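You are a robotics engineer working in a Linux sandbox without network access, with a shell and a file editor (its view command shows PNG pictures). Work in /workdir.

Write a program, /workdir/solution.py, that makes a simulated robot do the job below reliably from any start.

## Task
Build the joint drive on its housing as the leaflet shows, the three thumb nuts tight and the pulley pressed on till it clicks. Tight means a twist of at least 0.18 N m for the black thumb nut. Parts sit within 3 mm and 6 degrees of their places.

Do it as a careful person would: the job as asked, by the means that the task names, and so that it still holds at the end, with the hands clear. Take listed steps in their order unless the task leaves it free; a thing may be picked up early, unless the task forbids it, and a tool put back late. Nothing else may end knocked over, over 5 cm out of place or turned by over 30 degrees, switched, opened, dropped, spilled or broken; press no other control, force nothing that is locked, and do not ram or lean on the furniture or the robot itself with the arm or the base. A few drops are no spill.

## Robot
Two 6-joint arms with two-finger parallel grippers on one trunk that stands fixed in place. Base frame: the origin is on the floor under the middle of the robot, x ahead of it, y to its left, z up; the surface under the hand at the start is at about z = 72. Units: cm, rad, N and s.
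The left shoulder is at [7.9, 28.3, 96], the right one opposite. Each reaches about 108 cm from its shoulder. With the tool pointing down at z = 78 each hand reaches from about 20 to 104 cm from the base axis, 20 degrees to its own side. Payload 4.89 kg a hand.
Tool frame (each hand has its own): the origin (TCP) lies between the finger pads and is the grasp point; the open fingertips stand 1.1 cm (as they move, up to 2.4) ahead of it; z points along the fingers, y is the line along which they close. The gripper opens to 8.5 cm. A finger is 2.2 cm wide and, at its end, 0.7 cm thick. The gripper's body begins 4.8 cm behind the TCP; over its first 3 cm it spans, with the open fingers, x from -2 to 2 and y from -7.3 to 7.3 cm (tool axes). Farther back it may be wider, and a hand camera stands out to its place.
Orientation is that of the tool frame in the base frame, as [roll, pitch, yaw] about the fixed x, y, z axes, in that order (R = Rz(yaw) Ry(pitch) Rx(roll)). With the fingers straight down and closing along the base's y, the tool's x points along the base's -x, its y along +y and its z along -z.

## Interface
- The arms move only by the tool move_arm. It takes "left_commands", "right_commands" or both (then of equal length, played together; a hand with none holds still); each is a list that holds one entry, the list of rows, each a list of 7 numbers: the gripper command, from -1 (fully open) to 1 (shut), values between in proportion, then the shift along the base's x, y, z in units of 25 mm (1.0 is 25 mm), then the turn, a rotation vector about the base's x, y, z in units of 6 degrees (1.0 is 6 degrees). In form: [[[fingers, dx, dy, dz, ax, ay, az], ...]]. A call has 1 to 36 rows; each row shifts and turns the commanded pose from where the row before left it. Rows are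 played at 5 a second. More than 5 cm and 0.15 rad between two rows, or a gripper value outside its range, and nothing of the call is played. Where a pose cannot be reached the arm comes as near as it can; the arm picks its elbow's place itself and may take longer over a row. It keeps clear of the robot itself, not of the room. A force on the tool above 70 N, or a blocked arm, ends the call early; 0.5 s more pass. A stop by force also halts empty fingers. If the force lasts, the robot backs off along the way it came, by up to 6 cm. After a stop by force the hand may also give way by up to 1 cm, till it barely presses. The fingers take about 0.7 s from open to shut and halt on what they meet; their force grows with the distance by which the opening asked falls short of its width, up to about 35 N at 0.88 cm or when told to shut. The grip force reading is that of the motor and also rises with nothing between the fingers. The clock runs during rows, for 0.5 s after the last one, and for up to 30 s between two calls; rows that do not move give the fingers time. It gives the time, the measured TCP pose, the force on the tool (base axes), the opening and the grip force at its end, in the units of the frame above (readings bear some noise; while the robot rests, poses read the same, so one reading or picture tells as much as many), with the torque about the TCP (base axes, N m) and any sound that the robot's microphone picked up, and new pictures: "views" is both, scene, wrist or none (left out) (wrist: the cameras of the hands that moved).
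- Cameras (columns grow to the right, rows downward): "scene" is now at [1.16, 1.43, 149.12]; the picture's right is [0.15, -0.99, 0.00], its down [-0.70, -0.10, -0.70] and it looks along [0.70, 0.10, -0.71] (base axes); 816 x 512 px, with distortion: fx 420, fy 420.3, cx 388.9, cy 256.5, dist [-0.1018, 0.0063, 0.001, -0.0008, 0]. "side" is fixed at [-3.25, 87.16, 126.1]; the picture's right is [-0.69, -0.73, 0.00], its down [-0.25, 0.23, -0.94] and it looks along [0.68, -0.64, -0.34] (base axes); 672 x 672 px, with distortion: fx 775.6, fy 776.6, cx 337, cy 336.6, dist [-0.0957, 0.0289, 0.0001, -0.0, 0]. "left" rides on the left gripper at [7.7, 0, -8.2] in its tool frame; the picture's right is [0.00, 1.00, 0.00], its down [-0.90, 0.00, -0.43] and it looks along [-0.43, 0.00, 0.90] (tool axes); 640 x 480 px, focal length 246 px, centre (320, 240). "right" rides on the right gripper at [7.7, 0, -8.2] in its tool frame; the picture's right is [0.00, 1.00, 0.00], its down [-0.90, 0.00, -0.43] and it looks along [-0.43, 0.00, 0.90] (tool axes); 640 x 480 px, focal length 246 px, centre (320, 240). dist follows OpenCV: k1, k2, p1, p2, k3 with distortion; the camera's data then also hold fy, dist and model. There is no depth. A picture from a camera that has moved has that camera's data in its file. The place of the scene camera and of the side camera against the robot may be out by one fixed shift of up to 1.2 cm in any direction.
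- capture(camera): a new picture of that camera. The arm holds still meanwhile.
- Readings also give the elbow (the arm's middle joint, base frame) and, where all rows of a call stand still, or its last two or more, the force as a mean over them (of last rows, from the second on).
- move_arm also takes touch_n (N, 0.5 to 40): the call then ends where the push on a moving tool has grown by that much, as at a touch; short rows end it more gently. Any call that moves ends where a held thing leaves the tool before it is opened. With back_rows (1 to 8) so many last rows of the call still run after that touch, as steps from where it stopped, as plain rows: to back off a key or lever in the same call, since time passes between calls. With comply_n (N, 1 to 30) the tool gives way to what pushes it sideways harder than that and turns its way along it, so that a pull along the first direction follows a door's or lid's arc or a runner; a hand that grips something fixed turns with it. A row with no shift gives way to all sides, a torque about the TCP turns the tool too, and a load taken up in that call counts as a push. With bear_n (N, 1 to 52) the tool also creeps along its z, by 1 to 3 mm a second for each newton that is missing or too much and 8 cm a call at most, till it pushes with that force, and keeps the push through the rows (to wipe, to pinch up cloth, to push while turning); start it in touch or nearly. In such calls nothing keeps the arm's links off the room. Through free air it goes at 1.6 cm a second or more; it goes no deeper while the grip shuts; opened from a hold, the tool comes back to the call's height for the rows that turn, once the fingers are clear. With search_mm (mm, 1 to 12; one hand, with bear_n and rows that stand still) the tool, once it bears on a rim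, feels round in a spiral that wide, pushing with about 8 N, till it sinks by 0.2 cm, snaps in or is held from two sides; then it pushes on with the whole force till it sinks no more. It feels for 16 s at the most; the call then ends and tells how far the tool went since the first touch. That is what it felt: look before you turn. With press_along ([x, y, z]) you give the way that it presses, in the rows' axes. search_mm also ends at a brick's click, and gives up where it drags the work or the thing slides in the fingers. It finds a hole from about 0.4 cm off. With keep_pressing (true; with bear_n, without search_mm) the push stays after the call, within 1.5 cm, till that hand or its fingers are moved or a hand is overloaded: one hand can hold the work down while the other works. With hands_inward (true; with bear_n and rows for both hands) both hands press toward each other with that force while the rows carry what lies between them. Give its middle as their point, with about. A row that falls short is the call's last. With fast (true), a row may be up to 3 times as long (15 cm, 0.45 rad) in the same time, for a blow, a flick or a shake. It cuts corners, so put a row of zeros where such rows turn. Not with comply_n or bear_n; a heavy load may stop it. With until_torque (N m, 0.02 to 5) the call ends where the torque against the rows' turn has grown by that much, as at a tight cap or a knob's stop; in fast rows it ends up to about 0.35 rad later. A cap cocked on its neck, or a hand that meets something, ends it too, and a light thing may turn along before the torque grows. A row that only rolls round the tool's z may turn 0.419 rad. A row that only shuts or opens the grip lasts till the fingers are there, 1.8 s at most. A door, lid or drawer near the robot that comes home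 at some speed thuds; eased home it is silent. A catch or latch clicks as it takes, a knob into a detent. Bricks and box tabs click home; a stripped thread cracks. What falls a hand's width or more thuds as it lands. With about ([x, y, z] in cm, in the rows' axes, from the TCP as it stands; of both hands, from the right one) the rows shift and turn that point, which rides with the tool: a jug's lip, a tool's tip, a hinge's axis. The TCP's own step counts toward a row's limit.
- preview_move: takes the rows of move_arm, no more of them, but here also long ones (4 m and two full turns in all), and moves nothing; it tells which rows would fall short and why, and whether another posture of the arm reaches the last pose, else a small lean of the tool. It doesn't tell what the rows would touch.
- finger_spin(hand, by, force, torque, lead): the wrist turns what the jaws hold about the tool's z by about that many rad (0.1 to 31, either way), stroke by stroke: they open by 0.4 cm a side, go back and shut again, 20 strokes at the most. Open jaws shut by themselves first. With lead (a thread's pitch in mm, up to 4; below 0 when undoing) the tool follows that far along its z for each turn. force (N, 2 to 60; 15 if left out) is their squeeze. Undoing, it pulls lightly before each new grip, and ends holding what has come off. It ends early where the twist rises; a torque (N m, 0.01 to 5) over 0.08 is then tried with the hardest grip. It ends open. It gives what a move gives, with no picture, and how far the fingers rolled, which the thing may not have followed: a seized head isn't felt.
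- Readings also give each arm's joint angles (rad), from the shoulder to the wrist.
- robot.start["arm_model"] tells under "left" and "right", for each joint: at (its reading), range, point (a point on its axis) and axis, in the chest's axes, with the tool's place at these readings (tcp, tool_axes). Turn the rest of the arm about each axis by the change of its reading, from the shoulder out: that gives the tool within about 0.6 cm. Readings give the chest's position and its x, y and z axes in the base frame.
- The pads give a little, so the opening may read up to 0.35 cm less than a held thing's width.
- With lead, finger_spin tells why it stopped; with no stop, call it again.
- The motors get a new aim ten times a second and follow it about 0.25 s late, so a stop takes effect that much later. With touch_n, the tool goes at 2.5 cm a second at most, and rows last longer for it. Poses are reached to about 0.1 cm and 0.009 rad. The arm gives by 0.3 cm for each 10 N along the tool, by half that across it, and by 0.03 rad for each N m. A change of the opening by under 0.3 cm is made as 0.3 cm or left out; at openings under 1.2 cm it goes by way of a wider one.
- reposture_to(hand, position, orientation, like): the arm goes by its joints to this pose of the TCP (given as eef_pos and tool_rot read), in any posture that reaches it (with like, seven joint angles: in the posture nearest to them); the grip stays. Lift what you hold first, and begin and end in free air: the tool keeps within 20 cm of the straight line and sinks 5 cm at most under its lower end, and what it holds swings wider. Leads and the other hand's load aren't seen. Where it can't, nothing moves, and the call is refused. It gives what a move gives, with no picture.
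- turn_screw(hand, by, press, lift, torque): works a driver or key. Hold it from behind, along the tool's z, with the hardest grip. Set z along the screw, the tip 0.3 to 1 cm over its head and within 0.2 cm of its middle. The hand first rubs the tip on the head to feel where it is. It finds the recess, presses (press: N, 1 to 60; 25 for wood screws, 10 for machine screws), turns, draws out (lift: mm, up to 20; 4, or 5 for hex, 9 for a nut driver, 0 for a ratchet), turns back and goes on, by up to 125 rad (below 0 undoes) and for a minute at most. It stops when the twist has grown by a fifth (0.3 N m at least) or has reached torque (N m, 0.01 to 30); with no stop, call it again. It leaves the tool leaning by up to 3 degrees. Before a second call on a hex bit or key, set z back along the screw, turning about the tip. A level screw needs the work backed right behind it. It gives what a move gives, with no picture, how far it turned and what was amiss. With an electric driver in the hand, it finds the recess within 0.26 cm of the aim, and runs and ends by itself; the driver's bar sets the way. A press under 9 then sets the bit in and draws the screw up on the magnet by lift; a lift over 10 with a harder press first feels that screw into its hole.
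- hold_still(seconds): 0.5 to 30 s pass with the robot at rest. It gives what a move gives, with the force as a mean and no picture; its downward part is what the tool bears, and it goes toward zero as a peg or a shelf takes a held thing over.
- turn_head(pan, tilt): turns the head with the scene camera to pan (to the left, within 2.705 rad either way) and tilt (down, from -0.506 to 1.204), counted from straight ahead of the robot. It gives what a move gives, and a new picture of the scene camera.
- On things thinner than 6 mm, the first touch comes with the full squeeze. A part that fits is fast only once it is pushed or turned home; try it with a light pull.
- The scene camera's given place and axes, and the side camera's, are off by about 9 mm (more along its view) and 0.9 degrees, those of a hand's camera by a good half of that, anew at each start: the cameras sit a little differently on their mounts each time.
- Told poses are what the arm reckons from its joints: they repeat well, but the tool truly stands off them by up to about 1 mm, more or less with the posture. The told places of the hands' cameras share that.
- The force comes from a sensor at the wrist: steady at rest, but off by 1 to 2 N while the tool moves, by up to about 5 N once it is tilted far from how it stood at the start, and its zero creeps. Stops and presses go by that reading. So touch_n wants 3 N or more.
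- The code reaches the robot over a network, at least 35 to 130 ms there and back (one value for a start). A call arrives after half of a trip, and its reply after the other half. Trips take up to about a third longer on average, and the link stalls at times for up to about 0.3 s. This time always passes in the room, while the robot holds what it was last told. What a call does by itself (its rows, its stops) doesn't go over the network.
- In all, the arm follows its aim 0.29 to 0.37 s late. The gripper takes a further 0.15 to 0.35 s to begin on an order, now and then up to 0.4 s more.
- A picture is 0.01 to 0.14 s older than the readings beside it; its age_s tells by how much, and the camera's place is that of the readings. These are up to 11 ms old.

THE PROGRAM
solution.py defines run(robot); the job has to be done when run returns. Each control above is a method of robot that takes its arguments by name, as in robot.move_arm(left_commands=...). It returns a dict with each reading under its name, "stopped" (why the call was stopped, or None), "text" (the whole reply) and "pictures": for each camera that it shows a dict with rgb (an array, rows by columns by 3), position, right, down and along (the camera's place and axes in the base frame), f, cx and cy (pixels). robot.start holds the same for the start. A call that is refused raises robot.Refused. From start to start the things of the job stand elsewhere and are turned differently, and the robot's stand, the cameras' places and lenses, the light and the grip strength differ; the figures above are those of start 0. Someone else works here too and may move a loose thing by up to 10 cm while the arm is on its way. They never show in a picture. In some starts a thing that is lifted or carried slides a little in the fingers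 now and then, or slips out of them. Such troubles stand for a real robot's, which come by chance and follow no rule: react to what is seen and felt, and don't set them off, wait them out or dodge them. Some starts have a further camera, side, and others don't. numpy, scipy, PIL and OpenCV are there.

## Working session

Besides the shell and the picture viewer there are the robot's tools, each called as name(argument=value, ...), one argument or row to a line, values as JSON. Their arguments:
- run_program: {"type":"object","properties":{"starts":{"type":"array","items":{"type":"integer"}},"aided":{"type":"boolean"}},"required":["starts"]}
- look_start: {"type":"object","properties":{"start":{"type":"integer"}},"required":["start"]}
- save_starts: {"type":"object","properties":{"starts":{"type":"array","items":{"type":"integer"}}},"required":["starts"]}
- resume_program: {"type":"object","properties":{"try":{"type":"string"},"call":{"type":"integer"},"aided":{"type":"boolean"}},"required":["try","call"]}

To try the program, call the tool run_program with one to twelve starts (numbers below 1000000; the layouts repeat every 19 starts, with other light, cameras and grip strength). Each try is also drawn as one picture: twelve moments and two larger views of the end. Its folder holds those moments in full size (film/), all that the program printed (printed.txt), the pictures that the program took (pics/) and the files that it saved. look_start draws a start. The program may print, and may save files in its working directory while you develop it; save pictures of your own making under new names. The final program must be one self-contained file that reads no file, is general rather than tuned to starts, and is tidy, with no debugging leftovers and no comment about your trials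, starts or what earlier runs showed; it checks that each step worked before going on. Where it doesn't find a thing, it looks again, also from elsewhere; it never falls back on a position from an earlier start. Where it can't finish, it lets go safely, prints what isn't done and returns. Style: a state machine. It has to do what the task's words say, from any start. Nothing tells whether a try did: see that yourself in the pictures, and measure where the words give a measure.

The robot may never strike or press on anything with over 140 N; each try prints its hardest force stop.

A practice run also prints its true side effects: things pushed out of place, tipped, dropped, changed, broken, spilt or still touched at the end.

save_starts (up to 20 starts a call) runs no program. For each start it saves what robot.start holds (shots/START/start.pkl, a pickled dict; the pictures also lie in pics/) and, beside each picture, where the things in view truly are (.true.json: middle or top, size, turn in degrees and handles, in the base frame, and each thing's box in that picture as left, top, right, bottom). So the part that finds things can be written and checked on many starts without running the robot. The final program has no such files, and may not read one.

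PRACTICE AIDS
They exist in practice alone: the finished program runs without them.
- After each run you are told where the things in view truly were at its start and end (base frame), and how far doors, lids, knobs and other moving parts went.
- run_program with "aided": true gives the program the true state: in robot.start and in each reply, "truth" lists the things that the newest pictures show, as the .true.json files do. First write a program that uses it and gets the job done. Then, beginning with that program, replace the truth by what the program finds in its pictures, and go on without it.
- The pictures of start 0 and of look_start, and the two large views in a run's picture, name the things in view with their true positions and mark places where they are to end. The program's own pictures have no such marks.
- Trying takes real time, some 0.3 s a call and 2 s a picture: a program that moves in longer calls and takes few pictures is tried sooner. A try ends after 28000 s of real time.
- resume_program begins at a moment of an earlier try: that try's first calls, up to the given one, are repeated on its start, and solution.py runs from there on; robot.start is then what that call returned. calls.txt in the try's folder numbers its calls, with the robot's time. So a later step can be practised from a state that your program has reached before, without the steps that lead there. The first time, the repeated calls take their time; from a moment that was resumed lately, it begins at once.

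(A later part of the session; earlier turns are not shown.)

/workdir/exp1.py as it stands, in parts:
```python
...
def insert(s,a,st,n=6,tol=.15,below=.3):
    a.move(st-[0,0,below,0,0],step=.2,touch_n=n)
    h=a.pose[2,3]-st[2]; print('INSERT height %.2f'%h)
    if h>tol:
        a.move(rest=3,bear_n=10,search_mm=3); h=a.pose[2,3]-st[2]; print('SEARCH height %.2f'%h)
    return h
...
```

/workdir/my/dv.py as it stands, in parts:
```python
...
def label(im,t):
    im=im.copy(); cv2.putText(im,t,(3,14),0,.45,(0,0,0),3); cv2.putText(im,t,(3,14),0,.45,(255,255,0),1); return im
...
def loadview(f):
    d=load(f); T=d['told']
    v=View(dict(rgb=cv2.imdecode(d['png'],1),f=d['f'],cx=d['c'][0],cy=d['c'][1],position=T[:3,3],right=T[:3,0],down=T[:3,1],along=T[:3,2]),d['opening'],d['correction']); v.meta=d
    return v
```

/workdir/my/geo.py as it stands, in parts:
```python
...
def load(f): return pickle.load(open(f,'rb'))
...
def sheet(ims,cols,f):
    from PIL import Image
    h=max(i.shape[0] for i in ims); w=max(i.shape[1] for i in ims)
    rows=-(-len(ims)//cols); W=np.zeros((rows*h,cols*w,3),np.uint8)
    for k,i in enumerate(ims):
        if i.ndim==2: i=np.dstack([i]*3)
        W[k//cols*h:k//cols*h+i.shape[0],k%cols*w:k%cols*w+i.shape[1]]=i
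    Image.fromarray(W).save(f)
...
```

```bash
cd /workdir; cat src/30_vision.py src/40_arm.py
```

```text
# ---------------------------------------------------------------- seeing parts

CAMERA_MOUNT = frame((7.68, 0, -8.2), (0, -0.4443, 0)) @ frame(turn=(0, 0, TAU / 4))


class View:
    """A hand camera's picture, with the poses of the tool and of the camera as it was taken."""

    def __init__(self, picture, opening, correction):
        self.rgb = picture["rgb"].astype(np.float32)
        self.focal, self.centre = picture["f"], np.array([picture["cx"], picture["cy"]])
        self.told = np.eye(4)
        axes = np.c_[picture["right"], picture["down"], picture["along"]]
        self.told[:3, :3], self.told[:3, 3] = Rotation.from_matrix(axes).as_matrix(), picture["position"]
        self.tool = self.told @ inv(CAMERA_MOUNT)
        self.opening = opening
        self.correct(correction)
        self.layers = {}

    def correct(self, correction):
        self.camera = self.told @ correction
        self.eye = self.camera[:3, 3]

    def project(self, points):
        local = (points - self.eye) @ self.camera[:3, :3]
        return self.centre + self.focal * local[..., :2] / np.maximum(local[..., 2:], 0.1)

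    def on_level(self, pixels, height):
        flat = (np.asarray(pixels, float) - self.centre) / self.focal
        rays = np.concatenate([flat, np.ones_like(flat[..., :1])], -1) @ self.camera[:3, :3].T
        return self.eye + rays * (height - self.eye[2]) / np.minimum(rays[..., 2:], -1e-3)

    def sample(self, tints, pixels):
        """The tints' values at pixels; the first axis of both runs over the edge samples."""
        values = np.zeros(pixels.shape[:-1], np.float32)
        for index in np.unique(tints):
            if index not in self.layers:
                self.layers[index] = list(TINTS.values())[index](*cv2.split(cv2.GaussianBlur(self.rgb, (0, 0), 0.6)))
            at = pixels[tints == index]
            values[tints == index] = ndimage.map_coordinates(
                self.layers[index], [at[..., 1], at[..., 0]], order=1, mode="nearest")
        return values

    def shows(self, points, others=()):
        """Which points are in the picture and hidden neither by the fingers nor by others (shape, pose)."""
        pixels = self.project(points)
        seen = ((pixels > 4) & (pixels < np.array(self.rgb.shape[1::-1]) - 5)).all(1)
        to_tool = inv(self.tool)
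        seen &= ~hits_boxes(finger_boxes(self.opening), apply(to_tool, self.eye), apply(to_tool, points))
        for shape, pose in others:
            to_shape = inv(pose)
            seen &= ~hits_columns(shape.columns, apply(to_shape, self.eye), apply(to_shape, points), 0, 0.985, 0.1)
        return seen

    def edges(self, shape, pose, others=()):
        """A shape's visible edge samples: points in its own frame, their pixels, outward normals and tints."""
        points, along, outward, tints = shape.edges(apply(inv(pose), self.eye))
        seen = self.shows(apply(pose, points), others)
        points, along, outward, tints = points[seen], along[seen], outward[seen], tints[seen]
        pixels, ahead, out = (self.project(apply(pose, points + 0.02 * way)) for way in (0, along, outward))
        normals = unit(ahead - pixels)[:, ::-1] * [1, -1]
        return points, pixels, normals * np.sign((normals * (out - pixels)).sum(1))[:, None], tints

    def match(self, shape, pose, others, span):
        """Finds each edge sample in the picture within span pixels: points, found pixels, normals, weights."""
        points, pixels, normals, tints = self.edges(shape, pose, others)
        steps = np.arange(-span - 1.5, span + 1.51, 0.25)
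        profile = self.sample(tints, pixels[:, None] + steps[:, None] * normals[:, None])
        fall = -4 * ndimage.gaussian_filter1d(profile, 2.0, axis=1, order=1)
        best = 6 + (fall * np.exp(-0.5 * (steps / span) ** 2))[:, 6:-6].argmax(1)
        rows = np.arange(len(points))
        for _ in range(3):
            best += np.sign(fall[rows, best + 1] - fall[rows, best - 1]).astype(int) * (
                np.maximum(fall[rows, best + 1], fall[rows, best - 1]) > fall[rows, best])
        before, peak, after = fall[rows, best - 1], fall[rows, best], fall[rows, best + 1]
        between = np.clip(0.5 * (before - after) / np.minimum(before - 2 * peak + after, -1e-9), -0.5, 0.5)
        found = pixels + (steps[best] + 0.25 * between)[:, None] * normals
        return points, found, normals, np.clip((peak - 0.006) / 0.025, 0, 1)


Fit = namedtuple("Fit", "pose score count")


def refine(views, shape, pose, spread, others=(), spans=(5, 3, 2, 1.5)):
    """Fits a shape to the edges in views; spread is how far it may differ in shift and in turn (base axes)."""
    spread = np.array(spread, float)
    free = np.flatnonzero(spread)
    start, change = pose, np.zeros(6)

    def moved(by):
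        result = frame(turn=by[3:]) @ start
        result[:3, 3] = start[:3, 3] + by[:3]
        return result

    def errors(by):
        placed = moved(by)
        return np.concatenate([((view.project(apply(placed, points)) - found) * normals).sum(1)
                               for view, (points, found, normals, _) in zip(views, matches)])

    for span in spans:
        matches = [view.match(shape, moved(change), others, span) for view in views]
        strength = np.concatenate([match[3] for match in matches])
        if len(strength) < 8:
            return Fit(start, 0.0, 0)
        for _ in range(5):
            error = errors(change)
            slope = np.stack([(errors(change + 1e-4 * np.eye(6)[k]) - error) / 1e-4 for k in free], 1)
            weight = strength / (1 + (error / (0.3 * span)) ** 2)
            prior = 1 / spread[free] ** 2
            change[free] -= np.linalg.solve(slope.T @ (weight[:, None] * slope) + np.diag(prior),
                                            slope.T @ (weight * error) + prior * change[free])
    score = float(np.mean(strength * (np.abs(errors(change)) < 0.9)))
    return Fit(moved(change), score, len(strength))


def sweep(view, shape, pose, reach, others=(), turning=True):
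    """The pose within reach of a guess, at any yaw, where a shape's edges show the most contrast."""
    step = 1.6 * np.linalg.norm(pose[:3, 3] - view.eye) / view.focal
    yaws = [0.0]
    if turning and shape.symmetry:
        count = int(np.clip(shape.symmetry * shape.radius / (4 * step), 4, 60))
        yaws = np.arange(count) * shape.symmetry / count
    best, best_pose = -np.inf, pose
    grid = np.arange(-round(reach / step), round(reach / step) + 1) * step
    shifts = np.stack([*np.meshgrid(grid, grid), np.zeros((len(grid),) * 2)], -1).reshape(-1, 3)
    for yaw in yaws:
        turned = pose @ upright(0, 0, 0, yaw)
        points, _, normals, tints = view.edges(shape, turned, others)
        if len(points) < 8:
            continue
        keep = np.linspace(0, len(points) - 1, min(len(points), 90)).astype(int)
        pixels = view.project(apply(turned, points[keep])[:, None] + shifts)
        inside, outside = (view.sample(tints[keep], pixels + side * normals[keep, None]) for side in (-1.5, 1.5))
        contrast = np.tanh((inside - outside) / 0.08).mean(0)
        if contrast.max() > best:
            best, best_pose = contrast.max(), frame(shifts[contrast.argmax()]) @ turned
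    return best_pose


# ---------------------------------------------------------------- the arms

WIDE_OPEN = 8.5
ROW_SHIFT, ROW_TURN = 2.5, math.radians(6)


class Arm:
    """One arm with its gripper and camera. It keeps track of the commanded pose, since rows are relative."""

    def __init__(self, robot, name):
        self.robot, self.name, self.reading = robot, name, robot.start
        model = robot.start["arm_model"][name]
        joints, tcp = np.array(model["point"]), np.array(model["tcp"])
        self.base = joints[0] + robot.start["chest position"]
        self.side_step = (tcp - joints[0]) @ model["axis"][1]
        self.span = sum(np.linalg.norm(np.cross(joints[b] - joints[a], model["axis"][1])) for a, b in ((1, 3), (3, 4)))
        self.wrist_link = abs((tcp - joints[5]) @ model["axis"][5])
        self.tool_length = abs((tcp - joints[5]) @ model["axis"][6])
        self.aim = self.pose
        self.asked_opening = WIDE_OPEN
        self.correction = np.eye(4)
        self.table = float(TABLE_GUESS)

    def read(self, key):
        return np.array(self.reading[f"{self.name}_{key}"], float)

    @property
    def pose(self):
        return frame(self.read("eef_pos"), Rotation.from_euler("xyz", self.read("tool_rot")).as_rotvec())

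    @property
    def stance(self):
        return stance_of(self.aim)

    @property
    def opening(self):
        return float(self.read("opening"))

    def posture(self, stance):
        """The arm's heading, the reach it has to spare and the wrist's roll at a stance."""
        tool = tool_frame(stance)
        wrist = tool[:3, 3] - self.tool_length * tool[:3, 2] - self.base
        out = max(math.hypot(wrist[0], wrist[1]), abs(self.side_step))
        heading = math.atan2(wrist[1], wrist[0]) - math.asin(self.side_step / out)
        link = unit(np.cross(tool[:3, 2], [-math.sin(heading), math.cos(heading), 0]))
        elbow_span = math.sqrt(max(0.0, ((wrist - self.wrist_link * link) ** 2).sum() - self.side_step ** 2))
        return heading, self.span - elbow_span, math.atan2(link @ tool[:3, 1], -link @ tool[:3, 0])

    def reaches(self, stance, spare=0.7):
        heading, left_over, roll = self.posture(stance)
        return spare < left_over < 52 and abs(roll) < 2.9 and abs(wrap(stance[3] - heading)) < 2.9

    def unwound(self, stance):
        """The stance with its yaw counted the way round that the wrist can turn."""
        heading = self.posture(stance)[0]
        return np.array([*stance[:3], heading + wrap(stance[3] - heading), stance[4]])

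    def call(self, control, **arguments):
        self.reading = getattr(self.robot, control)(**arguments)
        return self.reading

    def move(self, *stances, opening=None, step=4.5, rest=0, **options):
        """Goes through stances in rows of at most step cm, then rests for some rows. Tells why it stopped, if so."""
        if opening is not None:
            self.asked_opening = min(opening, WIDE_OPEN)
        path, here = [], self.unwound(self.stance)
        for there in map(self.unwound, stances):
            leg = there - here
            count = max(1, math.ceil(max(np.linalg.norm(leg[:3]) / step, np.linalg.norm(leg[3:]) / 0.14)))
            path += [tool_frame(here + leg * k / count) for k in range(1, count + 1)]
            here = there
        path += [path[-1] if path else self.aim] * rest
        for first in range(0, len(path), 36):
            stopped = self.play(path[first:first + 36], options)
            if stopped:
                return stopped
        return None

    def play(self, poses, options):
        poses = [self.aim] + poses
        fingers = 1 - 2 * self.asked_opening / WIDE_OPEN
        rows = [[fingers, *(b[:3, 3] - a[:3, 3]) / ROW_SHIFT,
                 *Rotation.from_matrix(b[:3, :3] @ a[:3, :3].T).as_rotvec() / ROW_TURN] for a, b in zip(poses, poses[1:])]
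        reply = self.call("move_arm", **{f"{self.name}_commands": [np.array(rows).tolist()]}, **options)
        stopped = reply["stopped"] or ("out of reach" if "out of reach" in reply["text"] else None)
        self.aim = poses[-1]
        if stopped and "as far along as the tool got" in stopped:
            self.aim = self.nearest_on(poses)
        elif stopped or "bear_n" in options:
            self.aim = self.pose
        elif np.linalg.norm(self.read("contact_force")) < 2.5:
            gap = self.pose[:3, 3] - self.aim[:3, 3]
            twist = Rotation.from_matrix(self.pose[:3, :3] @ self.aim[:3, :3].T).as_rotvec()
            share = 1.0 if np.linalg.norm(gap) > 0.25 else 0.2
            position = self.aim[:3, 3] + share * gap
            self.aim = frame(turn=share * twist) @ self.aim
            self.aim[:3, 3] = position
        return stopped

    def nearest_on(self, poses):
        """The pose on a played path where the tool has come to rest."""
        here, best = self.pose, None
        for a, b in zip(poses, poses[1:]):
            shift, twist = b[:3, 3] - a[:3, 3], Rotation.from_matrix(b[:3, :3] @ a[:3, :3].T).as_rotvec()
            gap = np.r_[here[:3, 3] - a[:3, 3], Rotation.from_matrix(here[:3, :3] @ a[:3, :3].T).as_rotvec()]
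            leg = np.r_[shift, twist]
            share = np.clip(gap @ leg / max(leg @ leg, 1e-9), 0, 1)
            miss = np.linalg.norm(gap - share * leg)
            if best is None or miss < best[0]:
                pose = frame(turn=share * twist) @ a
                pose[:3, 3] = a[:3, 3] + share * shift
                best = miss, pose
        return best[1]

    def shifted(self, dx=0.0, dy=0.0, dz=0.0):
        return self.stance + [dx, dy, dz, 0, 0]

    def set_fingers(self, opening):
        """Opens or shuts the fingers and waits till they are there."""
        return self.move(opening=opening, rest=1)

    def look(self):
        picture = self.robot.capture(camera=self.name)["pictures"][self.name]
        return View(picture, self.opening, self.correction)


def calibrate(views, poses):
    """The camera's offset on its mount and the housing's pose, from views and the housing's fit in each."""
    housing = SHAPES["housing"]
    matches = [view.match(housing, pose, (), 1.5) for view, pose in zip(views, poses)]

    def errors(values):
        pose, correction = upright(*values[6:]), frame(values[:3], values[3:6])
        result = [values[:3] / 1.5, values[3:6] / 0.03]
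        for view, (points, found, normals, strength) in zip(views, matches):
            view.correct(correction)
            result.append(((view.project(apply(pose, points)) - found) * normals).sum(1) * strength)
        return np.concatenate(result)

    best = least_squares(errors, np.r_[np.zeros(6), poses[0][:3, 3], yaw_of(poses[0])], loss="soft_l1", f_scale=0.3).x
    return frame(best[:3], best[3:6]), upright(*best[6:]), float(np.median(np.abs(errors(best))))
```

```bash
cd /workdir; cat exp1.py devrun.py my/geo.py my/dv.py
```

```text
import sys; sys.path.insert(0,'/workdir')
from drive import *
from devrun import *
def desc(P): return '%.3f %.3f %.3f yaw %.1f tilt %.1f'%(*P[:3,3],math.degrees(yaw_of(P)),math.degrees(tilt_of(P)))
GR=dict(cam=(1.92,.2),bearing=(3.2,.2),pin=(1.0,1.4),disc=(5.4,1.6),flange=(2.4,1.5),cover=(3.8,.7),nut=(2.4,.9),pulley=(3.6,.15))
NAMES={'pin holder':'rack','drive housing':'housing','brass cam':'cam','ball bearing':'bearing','orange lobed disc':'disc','steel pin':'pin','blue output flange':'flange','white cover':'cover','black thumb nut':'nut','red pulley':'pulley'}
class X:
    def __init__(s,robot):
        s.R=Logged(robot); s.arms={h:Arm(s.R,h) for h in('left','right')}; s.k=0; s.built=[]; s.holes=list(range(7))
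    def save(s,tag):
        pickle.dump(dict(H=s.H,built=[(a.name,b) for a,b in s.built],holes=s.holes,arms={h:(a.correction,a.table,a.aim,a.asked_opening) for h,a in s.arms.items()},held=getattr(s,'held',None)),open(f'state_{tag}.pkl','wb')); print('STATE',tag,'after call',s.R.n)
    def restore(s,f):
        d=pickle.load(open(f,'rb')); s.H=d['H']; s.built=[(SHAPES[a],b) for a,b in d['built']]; s.holes=d['holes']; s.held=d['held']
        for h,a in s.arms.items(): a.correction,a.table,a.aim,a.asked_opening=d['arms'][h]
    def look(s,a,tag,**k):
        v=a.look(); s.k+=1; keep(v,f'{s.k:03d}_{tag}',truth=s.R.truth,table=a.table,H=getattr(s,'H',None),built=[(x.name,y) for x,y in s.built],**k); return v
    def travel(s,a,st,opening=None):
        z=max(a.table+15,st[2]); here=a.stance
        a.move(np.r_[here[:2],max(z,here[2]),here[3:]],np.r_[st[:2],z,st[3:]],opening=opening,rest=1); a.move(st,rest=1)
    def calib(s,a,c):
        hs=SHAPES['housing']; views=[];poses=[]; hd=a.posture([*c,86,0,0])[0]
        for yaw,lean,back in [(0,0,1),(1.3,0,1),(-1.3,0,1),(0,.7,2)]:
            yaw+=hd
            st=np.r_[np.array(c)-polar(back,yaw),86,yaw,lean]
            a.move(st,rest=1); v=s.look(a,'calib')
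            P=sweep(v,hs,poses[-1] if poses else upright(*c,72),2,turning=not poses); f=refine([v],hs,P,(2,2,1,.02,.02,.3)); print(desc(f.pose),f.score,f.count)
            views.append(v);poses.append(f.pose)
        a.correction,s.H,e=calibrate(views,poses); a.table=s.H[2,3]; print('calib',a.correction[:3,3],desc(s.H),e)
    def pick(s,a,name,c,yaw,rel=None,off=0):
        sh=SHAPES[name]; w,tip=GR[name]
        for _ in range(3):
            s.travel(a,np.r_[c,a.table+sh.height+4.2,yaw,0],opening=w+1.8)
            v=s.look(a,'hover_'+name,guess=c)
            cand=[np.array(t['centre'][:2]) for t in s.R.truth or [] if NAMES.get(t['name'])==name and t['centre'][2]<75]
            if not cand: break
            n=min(cand,key=lambda p:np.linalg.norm(p-c))
            if np.linalg.norm(n-c)<1.4: break
            print('moved',n); c=n
        f=refine([v],sh,sweep(v,sh,upright(*c,a.table),1.5),(1,1,0,0,0,.3 if sh.symmetry else 0)); print('found',name,desc(f.pose),f.score,f.count)
        if rel is not None: yaw+=wrap(yaw_of(f.pose)+rel-yaw,sh.symmetry)
        st=np.r_[f.pose[:2,3]+polar(off,yaw),a.table+tip+tip_reach(w),yaw,0]
        a.move(np.r_[st[:2],a.table+sh.height+3.2,st[3:]],rest=1); a.move(st,step=.5,touch_n=5)
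        v=s.look(a,'around_'+name,P=f.pose)
        g=refine([v],sh,f.pose,(1,1,0,0,0,.3 if sh.symmetry else 0)); print('around',name,desc(g.pose),g.score,g.count)
        a.set_fingers(0)
        rel=inv(v.tool)@(g.pose if name=='pin' else f.pose); rel[1,3]=0; s.held=rel; print('in hand expected',rel[:3,3])
        a.move(a.shifted(dz=3),step=1.5,rest=1)
        v=s.look(a,'held_'+name,held=rel)
        g=refine([v],sh,v.tool@rel,(1,1,0,0,0,.3 if sh.symmetry else 0)); r=inv(v.tool)@g.pose; print('held',name,r[:3,3],math.degrees(yaw_of(inv(rel)@r)),g.score,g.count)
        if name!='pin': s.held=r
    def stance_for(s,target,yaw=None):
        held=s.held.copy()
        if yaw is not None:
            st=np.r_[0,0,0,yaw,0]; st[:3]=target[:3,3]-apply(tool_frame(st),held[:3,3]); return st
        st=np.r_[0,0,0,yaw_of(target)-yaw_of(tool_frame([0,0,0,0,0])@held),0]; st[:3]=target[:3,3]-apply(tool_frame(st),held[:3,3]); return st
    def hover(s,a,name,seat,above,yaw=None):
        sh=SHAPES[name]
        st=s.stance_for(s.H@seat,yaw); st[2]+=above; s.travel(a,st)
        v=s.look(a,'align_'+name,held=s.held)
        oth=[(x,s.H@y) for x,y in s.built]+[(sh,v.tool@s.held)]
        f=refine([v],make_housing(s.holes),s.H,(1,1,.02,0,0,.2),oth); print('housing',desc(f.pose),f.score,f.count); s.H=f.pose; s.H[2,3]=a.table
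        g=refine([v],sh,v.tool@s.held,(1,1,0,0,0,.3 if sh.symmetry else 0)); r=inv(v.tool)@g.pose; print('held',name,r[:3,3],math.degrees(yaw_of(inv(s.held)@r)),g.score,g.count)
        st=s.stance_for(s.H@seat,yaw); a.move(st+[0,0,above-.3,0,0],rest=1); print('seat stance',st)
        return st
    def leave(s,a,name,seat,gap=.8):
        a.set_fingers(GR[name][0]+gap); a.move(a.shifted(dz=5),step=1.5,rest=1)
        v=s.look(a,'check_'+name,seat=seat)
        g=refine([v],SHAPES[name],s.H@seat,(.5,.5,0,0,0,.3 if SHAPES[name].symmetry else 0),[(x,s.H@y) for x,y in s.built]); print('placed',name,desc(inv(s.H)@g.pose),g.score,g.count)
        s.built.append((SHAPES[name],seat))
        print([ (NAMES.get(t['name']),t['centre'],t['yaw'],t['tilt'],t['foot_top_z']) for t in s.R.truth or [] if NAMES.get(t['name']) in (name,'housing') and t['centre'][2]>76])
def _m(f): setattr(X,f.__name__,f); return f
@_m
def where(s,name,on=False):
    return [t for t in s.R.truth or [] if NAMES.get(t['name'])==name and (t['centre'][2]>76.7)==on]
@_m
def park(s,a):
    sg=1 if a.name=='left' else -1
    if abs(a.stance[1]-sg*45)>1: s.travel(a,np.r_[52,sg*45,100,0,0])
@_m
def use(s,h):
    s.park(s.arms['left' if h=='right' else 'right']); return s.arms[h]
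@_m
def probe(s,a,st,above,offs,n=6,below=.3):
    vb=s.R.verbose; s.R.verbose=False
    for dx,dy,dw in offs:
        d=np.r_[upright(0,0,0,st[3])[:2,:2]@[dx,dy],0,math.radians(dw),0]
        a.move(st+d+[0,0,above,0,0],rest=1); r=a.move(st+d-[0,0,below,0,0],step=.2,touch_n=n)
        print('probe',dx,dy,dw,'-> height %.2f'%(a.pose[2,3]-st[2]),'side',upright(0,0,0,-st[3])[:2,:2]@(a.pose[:2,3]-st[:2]),'F',a.read('contact_force'),'touch' if r else '',flush=True)
        a.move(np.r_[a.stance[:2],st[2]+above,a.stance[3:]],step=.6)
    s.R.verbose=vb
@_m
def fetch(s,a,name,c,yaw,seat,above,pyaw=None,**k):
    for _ in range(3):
        s.pick(a,name,c,yaw,**k)
        st=s.hover(a,name,seat,above,pyaw)
        if a.opening>.5: return st
        s.R.capture(camera='scene'); print('LOST',[(t['centre'],t['tilt']) for t in s.where(name)])
        if name=='pin': return None
        c=min((np.array(t['centre'][:2]) for t in s.where(name)),key=lambda p:np.linalg.norm(p-c))
@_m
def insert(s,a,st,n=6,tol=.15,below=.3):
    a.move(st-[0,0,below,0,0],step=.2,touch_n=n)
    h=a.pose[2,3]-st[2]; print('INSERT height %.2f'%h)
    if h>tol:
        a.move(rest=3,bear_n=10,search_mm=3); h=a.pose[2,3]-st[2]; print('SEARCH height %.2f'%h)
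    return h
@_m
def seat_turn(s,seat,sym,want,period=TAU):
    n=round(TAU/sym)
    k=min(range(n),key=lambda k:abs(wrap(s.stance_for(s.H@seat@upright(0,0,0,k*sym))[3]-want,period))+.01*abs(wrap(s.stance_for(s.H@seat@upright(0,0,0,k*sym))[3])))
    return seat@upright(0,0,0,k*sym)
@_m
def rolls(s,a,by,pitch=0.1,**k):
    n=math.ceil(abs(by)/.4); st=a.stance
    return a.play([tool_frame(st+np.array([0,0,-pitch*by/TAU,-by,0])*(i+1)/n) for i in range(n)],k)
@_m
def tr(s,n=('nut','housing'),cam='right'):
    s.R.capture(camera=cam); print([(t['centre'],t['yaw'],t['tilt'],t['foot_top_z']) for t in s.R.truth if NAMES.get(t['name']) in n and t['centre'][2]>76])
"""Development harness: logs every call and keeps the views."""
import pickle, time, numpy as np
np.set_printoptions(precision=3,suppress=True,linewidth=220)
class Logged:
    def __init__(s,robot,verbose=True):
        s.r=robot; s.start=robot.start; s.Refused=robot.Refused; s.n=0; s.truth=robot.start.get('truth'); s.verbose=verbose; s.last=robot.start
    def __getattr__(s,name):
        def f(**k):
            o=getattr(s.r,name)(**k); s.n+=1
            if o.get('truth'): s.truth=o['truth']
            if 't' in o:
                s.last=o
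                h=k.get('hand') or ('left' if 'left_commands' in k else 'right' if 'right_commands' in k else getattr(s,'h','right')); s.h=h
                extra=[l for l in o['text'].split('\n') if not l.startswith(('left_','right_','chest','head','t:','left joints','right joints'))]
                opts={a:b for a,b in k.items() if not a.endswith('_commands') and a!='hand'}
                rows=k.get(h+'_commands'); 
                if s.verbose: print(f"  #{s.n} t{o['t']} {name[:6]} {h[0]} n{len(rows[0]) if rows else ''} {opts or ''}",o[h+'_eef_pos'],'yaw %.1f'%((np.degrees(o[h+'_tool_rot'][2])+360)%360-180),'F',o[h+'_contact_force'],'T',o[h+'_ft_torque'],'w',o[h+'_opening'],o[h+'_finger_force'],' | '.join(e.replace("the force on the tool changed by as much as was asked; the commanded pose now lies on the row's line, as far along as the tool got",'TOUCH') for e in extra),flush=True)
            elif name=='capture': s.taken=o.get('taken')
            return o
        return f
def keep(view,name,**extra):
    import cv2
    ok,png=cv2.imencode('.png',view.rgb.astype(np.uint8))
    pickle.dump(dict(png=png,told=view.told,f=view.focal,c=view.centre,opening=view.opening,correction=np.linalg.inv(view.told)@view.camera,**extra),open(name+'.vw','wb'))
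import numpy as np, cv2, pickle, json
def rays(p, uv):
    uv=np.asarray(uv,float).reshape(-1,1,2)
    K=np.array([[p['f'],0,p['cx']],[0,p.get('fy',p['f']),p['cy']],[0,0,1]])
    n=cv2.undistortPoints(uv,K,np.array(p.get('dist',np.zeros(5)),float)).reshape(-1,2)
    return n[:,:1]*np.array(p['right'])+n[:,1:]*np.array(p['down'])+np.array(p['along'])
def onz(p,uv,z):
    d=rays(p,uv); o=np.array(p['position'])
    return o+d*((z-o[2])/d[:,2:3])
def tri(ps,uvs):
    A=np.zeros((3,3));b=np.zeros(3)
    for p,uv in zip(ps,uvs):
        d=rays(p,[uv])[0]; d/=np.linalg.norm(d); M=np.eye(3)-np.outer(d,d); A+=M; b+=M@np.array(p['position'])
    return np.linalg.solve(A,b)
def proj(p,X):
    X=np.asarray(X,float).reshape(-1,3)-np.array(p['position'])
    z=X@np.array(p['along']); x=X@np.array(p['right'])/z; y=X@np.array(p['down'])/z
    if 'dist' in p:
        k1,k2,p1,p2,k3=p['dist']; r2=x*x+y*y; g=1+k1*r2+k2*r2**2+k3*r2**3
        x,y=x*g+2*p1*x*y+p2*(r2+2*x*x), y*g+p1*(r2+2*y*y)+2*p2*x*y
    return np.c_[p['cx']+p['f']*x,p['cy']+p.get('fy',p['f'])*y]
def load(f): return pickle.load(open(f,'rb'))
def ortho(p,c,z,half,res=0.02):
    n=int(2*half/res); g=(np.arange(n)-(n-1)/2)*res
    Y,X=np.meshgrid(c[1]-g,c[0]-g)
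    uv=proj(p,np.c_[X.ravel(),Y.ravel(),np.full(n*n,z)]).astype(np.float32).reshape(n,n,2)
    return cv2.remap(p['rgb'],uv[...,0],uv[...,1],cv2.INTER_CUBIC)
def crop(p,t,half,size,flip=True):
    u,v=proj(p,t)[0]
    im=cv2.getRectSubPix(p['rgb'],(2*half,2*half),(float(u),float(v)))
    im=cv2.resize(im,(size,size),interpolation=cv2.INTER_CUBIC)
    return im[::-1,::-1] if flip else im
def sheet(ims,cols,f):
    from PIL import Image
    h=max(i.shape[0] for i in ims); w=max(i.shape[1] for i in ims)
    rows=-(-len(ims)//cols); W=np.zeros((rows*h,cols*w,3),np.uint8)
    for k,i in enumerate(ims):
        if i.ndim==2: i=np.dstack([i]*3)
        W[k//cols*h:k//cols*h+i.shape[0],k%cols*w:k%cols*w+i.shape[1]]=i
    Image.fromarray(W).save(f)
def gam(im,g=0.6): return (255*(im/255.)**g).astype(np.uint8)
import sys; sys.path.insert(0,'/workdir'); sys.path.insert(0,'/workdir/my')
from drive import *
from geo import load, sheet, gam
import time
np.set_printoptions(precision=3,suppress=True,linewidth=200)
def overlay(view,items,size=500,half=None,g=.75,centre=None):
    """items: list of (shape,pose,others)"""
    E=[view.match(s,p,o,1.5)+(view.edges(s,p,o)[1],) for s,p,o in items]
    px=np.concatenate([e[4] for e in E]) if len(E) else np.zeros((0,2))
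    if len(px)==0: px=np.array([[220,140],[420,340.]])
    c=(px.min(0)+px.max(0))/2 if centre is None else np.array(centre,float); half=half or max(np.ptp(px,axis=0).max()/2*1.15+6,18); k=size/2/half
    M=np.array([[k,0,size/2-k*c[0]],[0,k,size/2-k*c[1]]])
    im=gam(np.clip(cv2.warpAffine(view.rgb,M,(size,size),flags=cv2.INTER_CUBIC),0,255),g).copy()
    for pts,f,n,w,p in E:
        for a,b,ww in zip(p,f,w):
            ok=ww>.4 and np.linalg.norm(a-b)<.9
            cv2.circle(im,tuple(np.round((M@[*a,1])*16).astype(int)),20,(0,255,0) if ok else (255,0,255),-1,cv2.LINE_AA,4)
    return im
def label(im,t):
    im=im.copy(); cv2.putText(im,t,(3,14),0,.45,(0,0,0),3); cv2.putText(im,t,(3,14),0,.45,(255,255,0),1); return im
def desc(P): return '%.3f %.3f %.3f yaw %.1f tilt %.1f'%(*P[:3,3],math.degrees(yaw_of(P)),math.degrees(tilt_of(P)))
def loadview(f):
    d=load(f); T=d['told']
    v=View(dict(rgb=cv2.imdecode(d['png'],1),f=d['f'],cx=d['c'][0],cy=d['c'][1],position=T[:3,3],right=T[:3,0],down=T[:3,1],along=T[:3,2]),d['opening'],d['correction']); v.meta=d
    return v
```

```bash
cd /workdir; ls runs; ls runs/005_start3 runs/0{07,08,09,10,11,12,13,14,15,16,17,18}_start16 | head -250; python3 - <<'E'
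import sys; sys.path.insert(0,'my')
from geo import *
ims=[load(f'runs/005_start{s}/sv_{k}.pkl')['rgb'] for s in (3,16) for k in ('l0','r0','l1','r1')]
sheet(ims[:4],2,'my/a.png'); sheet(ims[4:],2,'my/b.png')
E
```

```text
002_start0
003_start0
004_start0
005_start10
005_start16
005_start3
005_start8
006_start16
007_start16
008_start16
009_start16
010_start16
011_start16
012_start16
013_start16
014_start16
015_start16
016_start16
017_start16
018_start16
runs/005_start3:
calls.txt
film
film.png
pics
printed.txt
solution.py
sv_l0.pkl
sv_l0.png
sv_l1.pkl
sv_l1.png
sv_r0.pkl
sv_r0.png
sv_r1.pkl
sv_r1.png

runs/007_start16:
001_hover_cam.vw
002_hover_cam.vw
003_around_cam.vw
004_held_cam.vw
005_align_cam.vw
006_check_cam.vw
007_hover_bearing.vw
008_around_bearing.vw
009_held_bearing.vw
010_align_bearing.vw
011_check_bearing.vw
012_hover_pin.vw
013_around_pin.vw
014_held_pin.vw
015_align_pin.vw
016_check_pin.vw
017_hover_pin.vw
018_around_pin.vw
019_held_pin.vw
020_align_pin.vw
021_check_pin.vw
022_grip_back.vw
023_grip_side.vw
calls.txt
film
film.png
pics
printed.txt
solution.py
state_bearing.pkl
state_cam.pkl
state_cam_held.pkl
state_pin1.pkl
state_pin3.pkl

runs/008_start16:
001_align_cam.vw
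002_check_cam.vw
003_hover_bearing.vw
004_around_bearing.vw
005_held_bearing.vw
006_align_bearing.vw
007_check_bearing.vw
008_hover_pin.vw
009_around_pin.vw
010_held_pin.vw
011_align_pin.vw
012_check_pin.vw
013_hover_pin.vw
014_around_pin.vw
015_held_pin.vw
016_align_pin.vw
017_check_pin.vw
018_hover_pin.vw
019_around_pin.vw
020_held_pin.vw
021_align_pin.vw
022_check_pin.vw
023_hover_pin.vw
024_around_pin.vw
025_held_pin.vw
026_align_pin.vw
027_check_pin.vw
028_hover_pin.vw
029_around_pin.vw
030_held_pin.vw
031_align_pin.vw
032_check_pin.vw
calls.txt
film
film.png
pics
printed.txt
solution.py
state_bearing.pkl
state_cam.pkl
state_pin0.pkl
state_pin1.pkl
state_pin3.pkl
state_pin5.pkl
state_pin6.pkl

runs/009_start16:
001_hover_pin.vw
002_around_pin.vw
003_held_pin.vw
004_align_pin.vw
005_check_pin.vw
006_hover_pin.vw
007_around_pin.vw
008_held_pin.vw
009_align_pin.vw
010_hover_pin.vw
011_around_pin.vw
012_held_pin.vw
013_align_pin.vw
014_hover_pin.vw
015_around_pin.vw
016_held_pin.vw
017_align_pin.vw
calls.txt
film
film.png
pics
printed.txt
solution.py
state_pin4.pkl

runs/010_start16:
001_hover_pin.vw
002_around_pin.vw
003_held_pin.vw
004_align_pin.vw
005_check_pin.vw
006_hover_pin.vw
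007_around_pin.vw
008_held_pin.vw
009_align_pin.vw
010_check_pin.vw
011_hover_pin.vw
012_around_pin.vw
013_held_pin.vw
014_align_pin.vw
015_check_pin.vw
016_hover_pin.vw
017_around_pin.vw
018_held_pin.vw
019_align_pin.vw
020_check_pin.vw
021_calib.vw
022_calib.vw
023_calib.vw
024_calib.vw
025_hover_pin.vw
026_around_pin.vw
027_held_pin.vw
028_align_pin.vw
029_check_pin.vw
030_hover_pin.vw
031_around_pin.vw
032_held_pin.vw
033_align_pin.vw
034_hover_disc.vw
calls.txt
film
film.png
pics
printed.txt
solution.py
state_pin0.pkl
state_pin1.pkl
state_pin2.pkl
state_pin5.pkl
state_pin6.pkl
state_pins.pkl

runs/011_start16:
001_hover_disc.vw
002_around_disc.vw
003_held_disc.vw
004_align_disc.vw
005_check_disc.vw
006_hover_flange.vw
007_around_flange.vw
008_held_flange.vw
009_align_flange.vw
010_check_flange.vw
011_hover_cover.vw
012_around_cover.vw
013_held_cover.vw
014_align_cover.vw
calls.txt
film
film.png
pics
printed.txt
solution.py
state_cover_held.pkl
state_cover_hover.pkl
state_disc.pkl
state_disc_held.pkl
state_disc_hover.pkl
state_flange.pkl
state_flange_held.pkl
state_flange_hover.pkl

runs/012_start16:
001_check_cover.vw
002_hover_nut.vw
003_around_nut.vw
004_held_nut.vw
005_align_nut.vw
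calls.txt
film
film.png
pics
printed.txt
solution.py
state_cover.pkl
state_nut_held.pkl
state_nut_hover.pkl
state_nut_on.pkl

runs/013_start16:
calls.txt
film
film.png
pics
printed.txt
solution.py
state_nut_on.pkl

runs/014_start16:
001_hover_nut.vw
002_around_nut.vw
003_held_nut.vw
004_align_nut.vw
calls.txt
film
film.png
pics
printed.txt
solution.py
state_nut_on.pkl

runs/015_start16:
001_hover_pulley.vw
002_around_pulley.vw
003_held_pulley.vw
004_align_pulley.vw
005_check_pulley.vw
calls.txt
film
```

View /workdir/my/a.png

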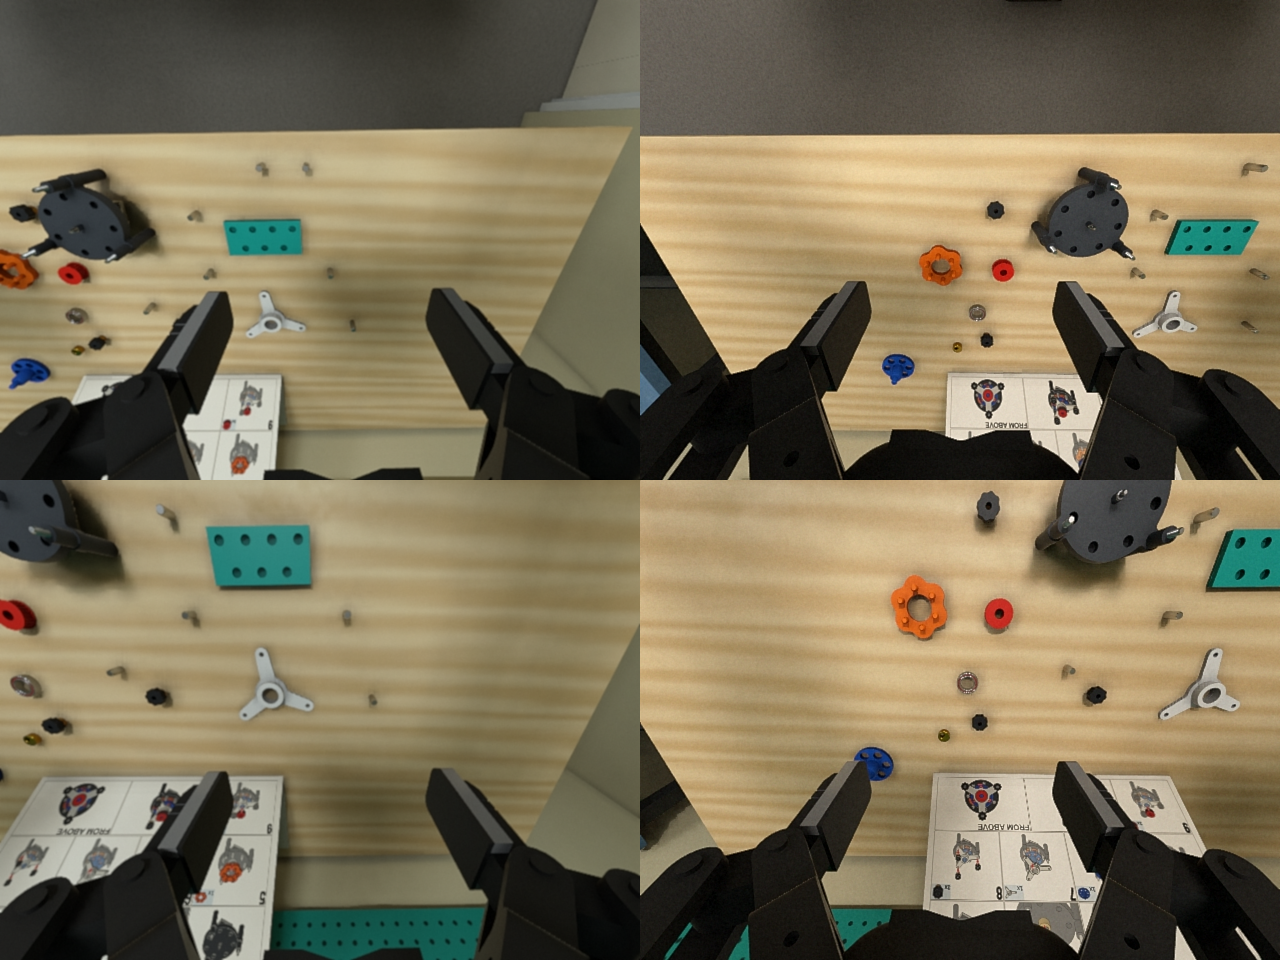

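View /workdir/my/b.png

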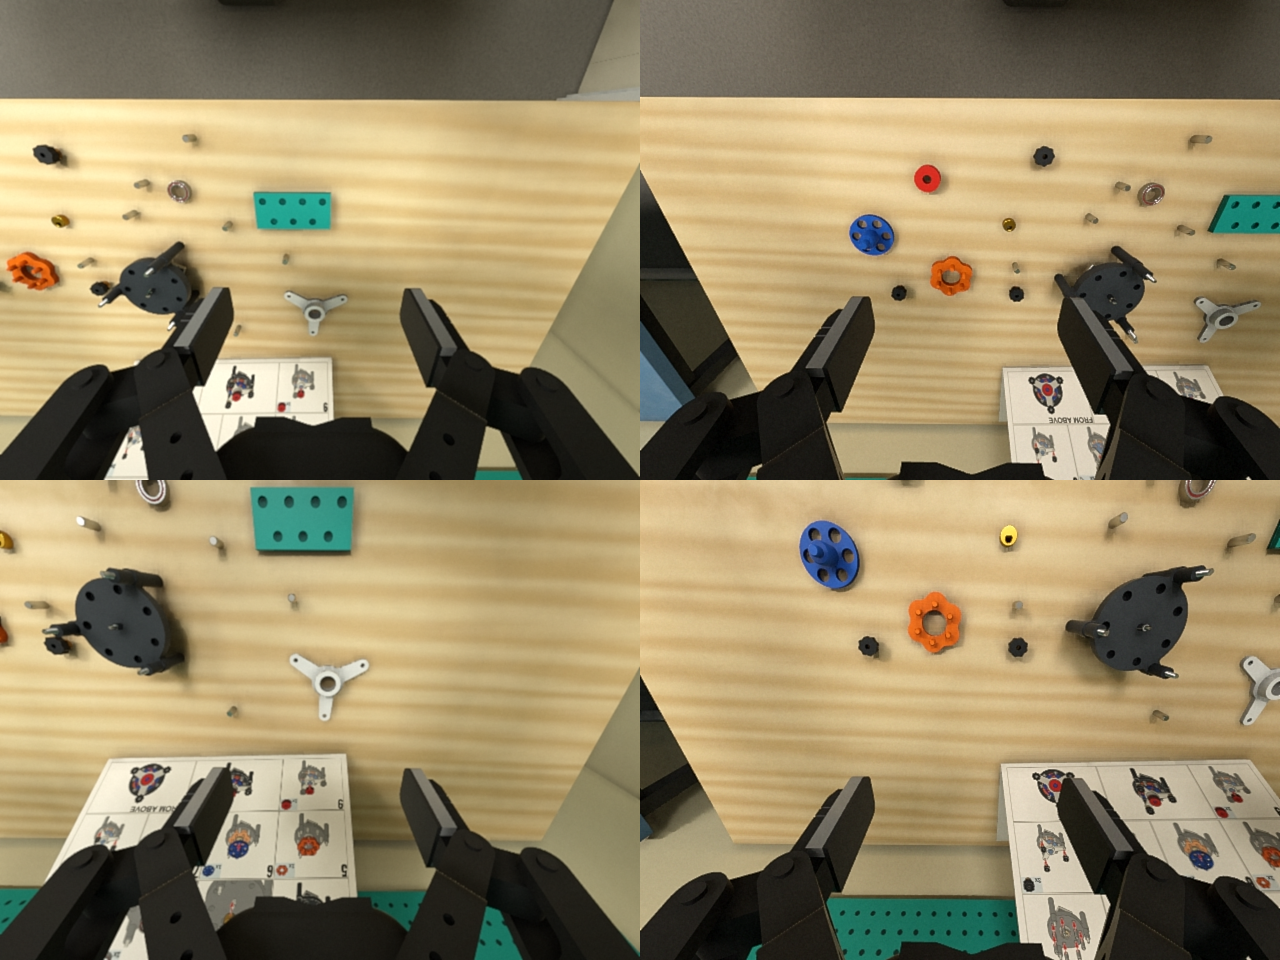

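View /workdir/start0/pics/000_scene.png

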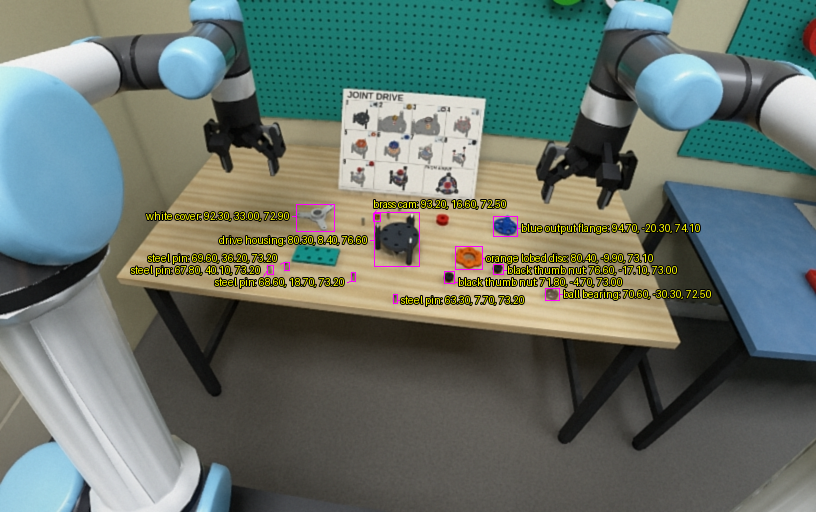

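```bash
cd /workdir; python3 - <<'E'
import sys; sys.path.insert(0,'my')
from dv import *
import glob
fs=['007_start16/002_hover_cam','007_start16/003_around_cam','007_start16/004_held_cam','007_start16/005_align_cam','007_start16/006_check_cam','010_start16/006_hover_pin','010_start16/007_around_pin','010_start16/008_held_pin','010_start16/009_align_pin']
ims=[label(loadview('runs/'+f+'.vw').rgb.astype(np.uint8),f) for f in fs]
sheet(ims,3,'my/a.png')
fs=['011_start16/004_align_disc','011_start16/009_align_flange','011_start16/014_align_cover','012_start16/001_check_cover','012_start16/004_held_nut','012_start16/005_align_nut','015_start16/003_held_pulley','015_start16/004_align_pulley','015_start16/005_check_pulley']
ims=[label(loadview('runs/'+f+'.vw').rgb.astype(np.uint8),f) for f in fs]
sheet(ims,3,'my/b.png')
E
```

```text
(no output)
```

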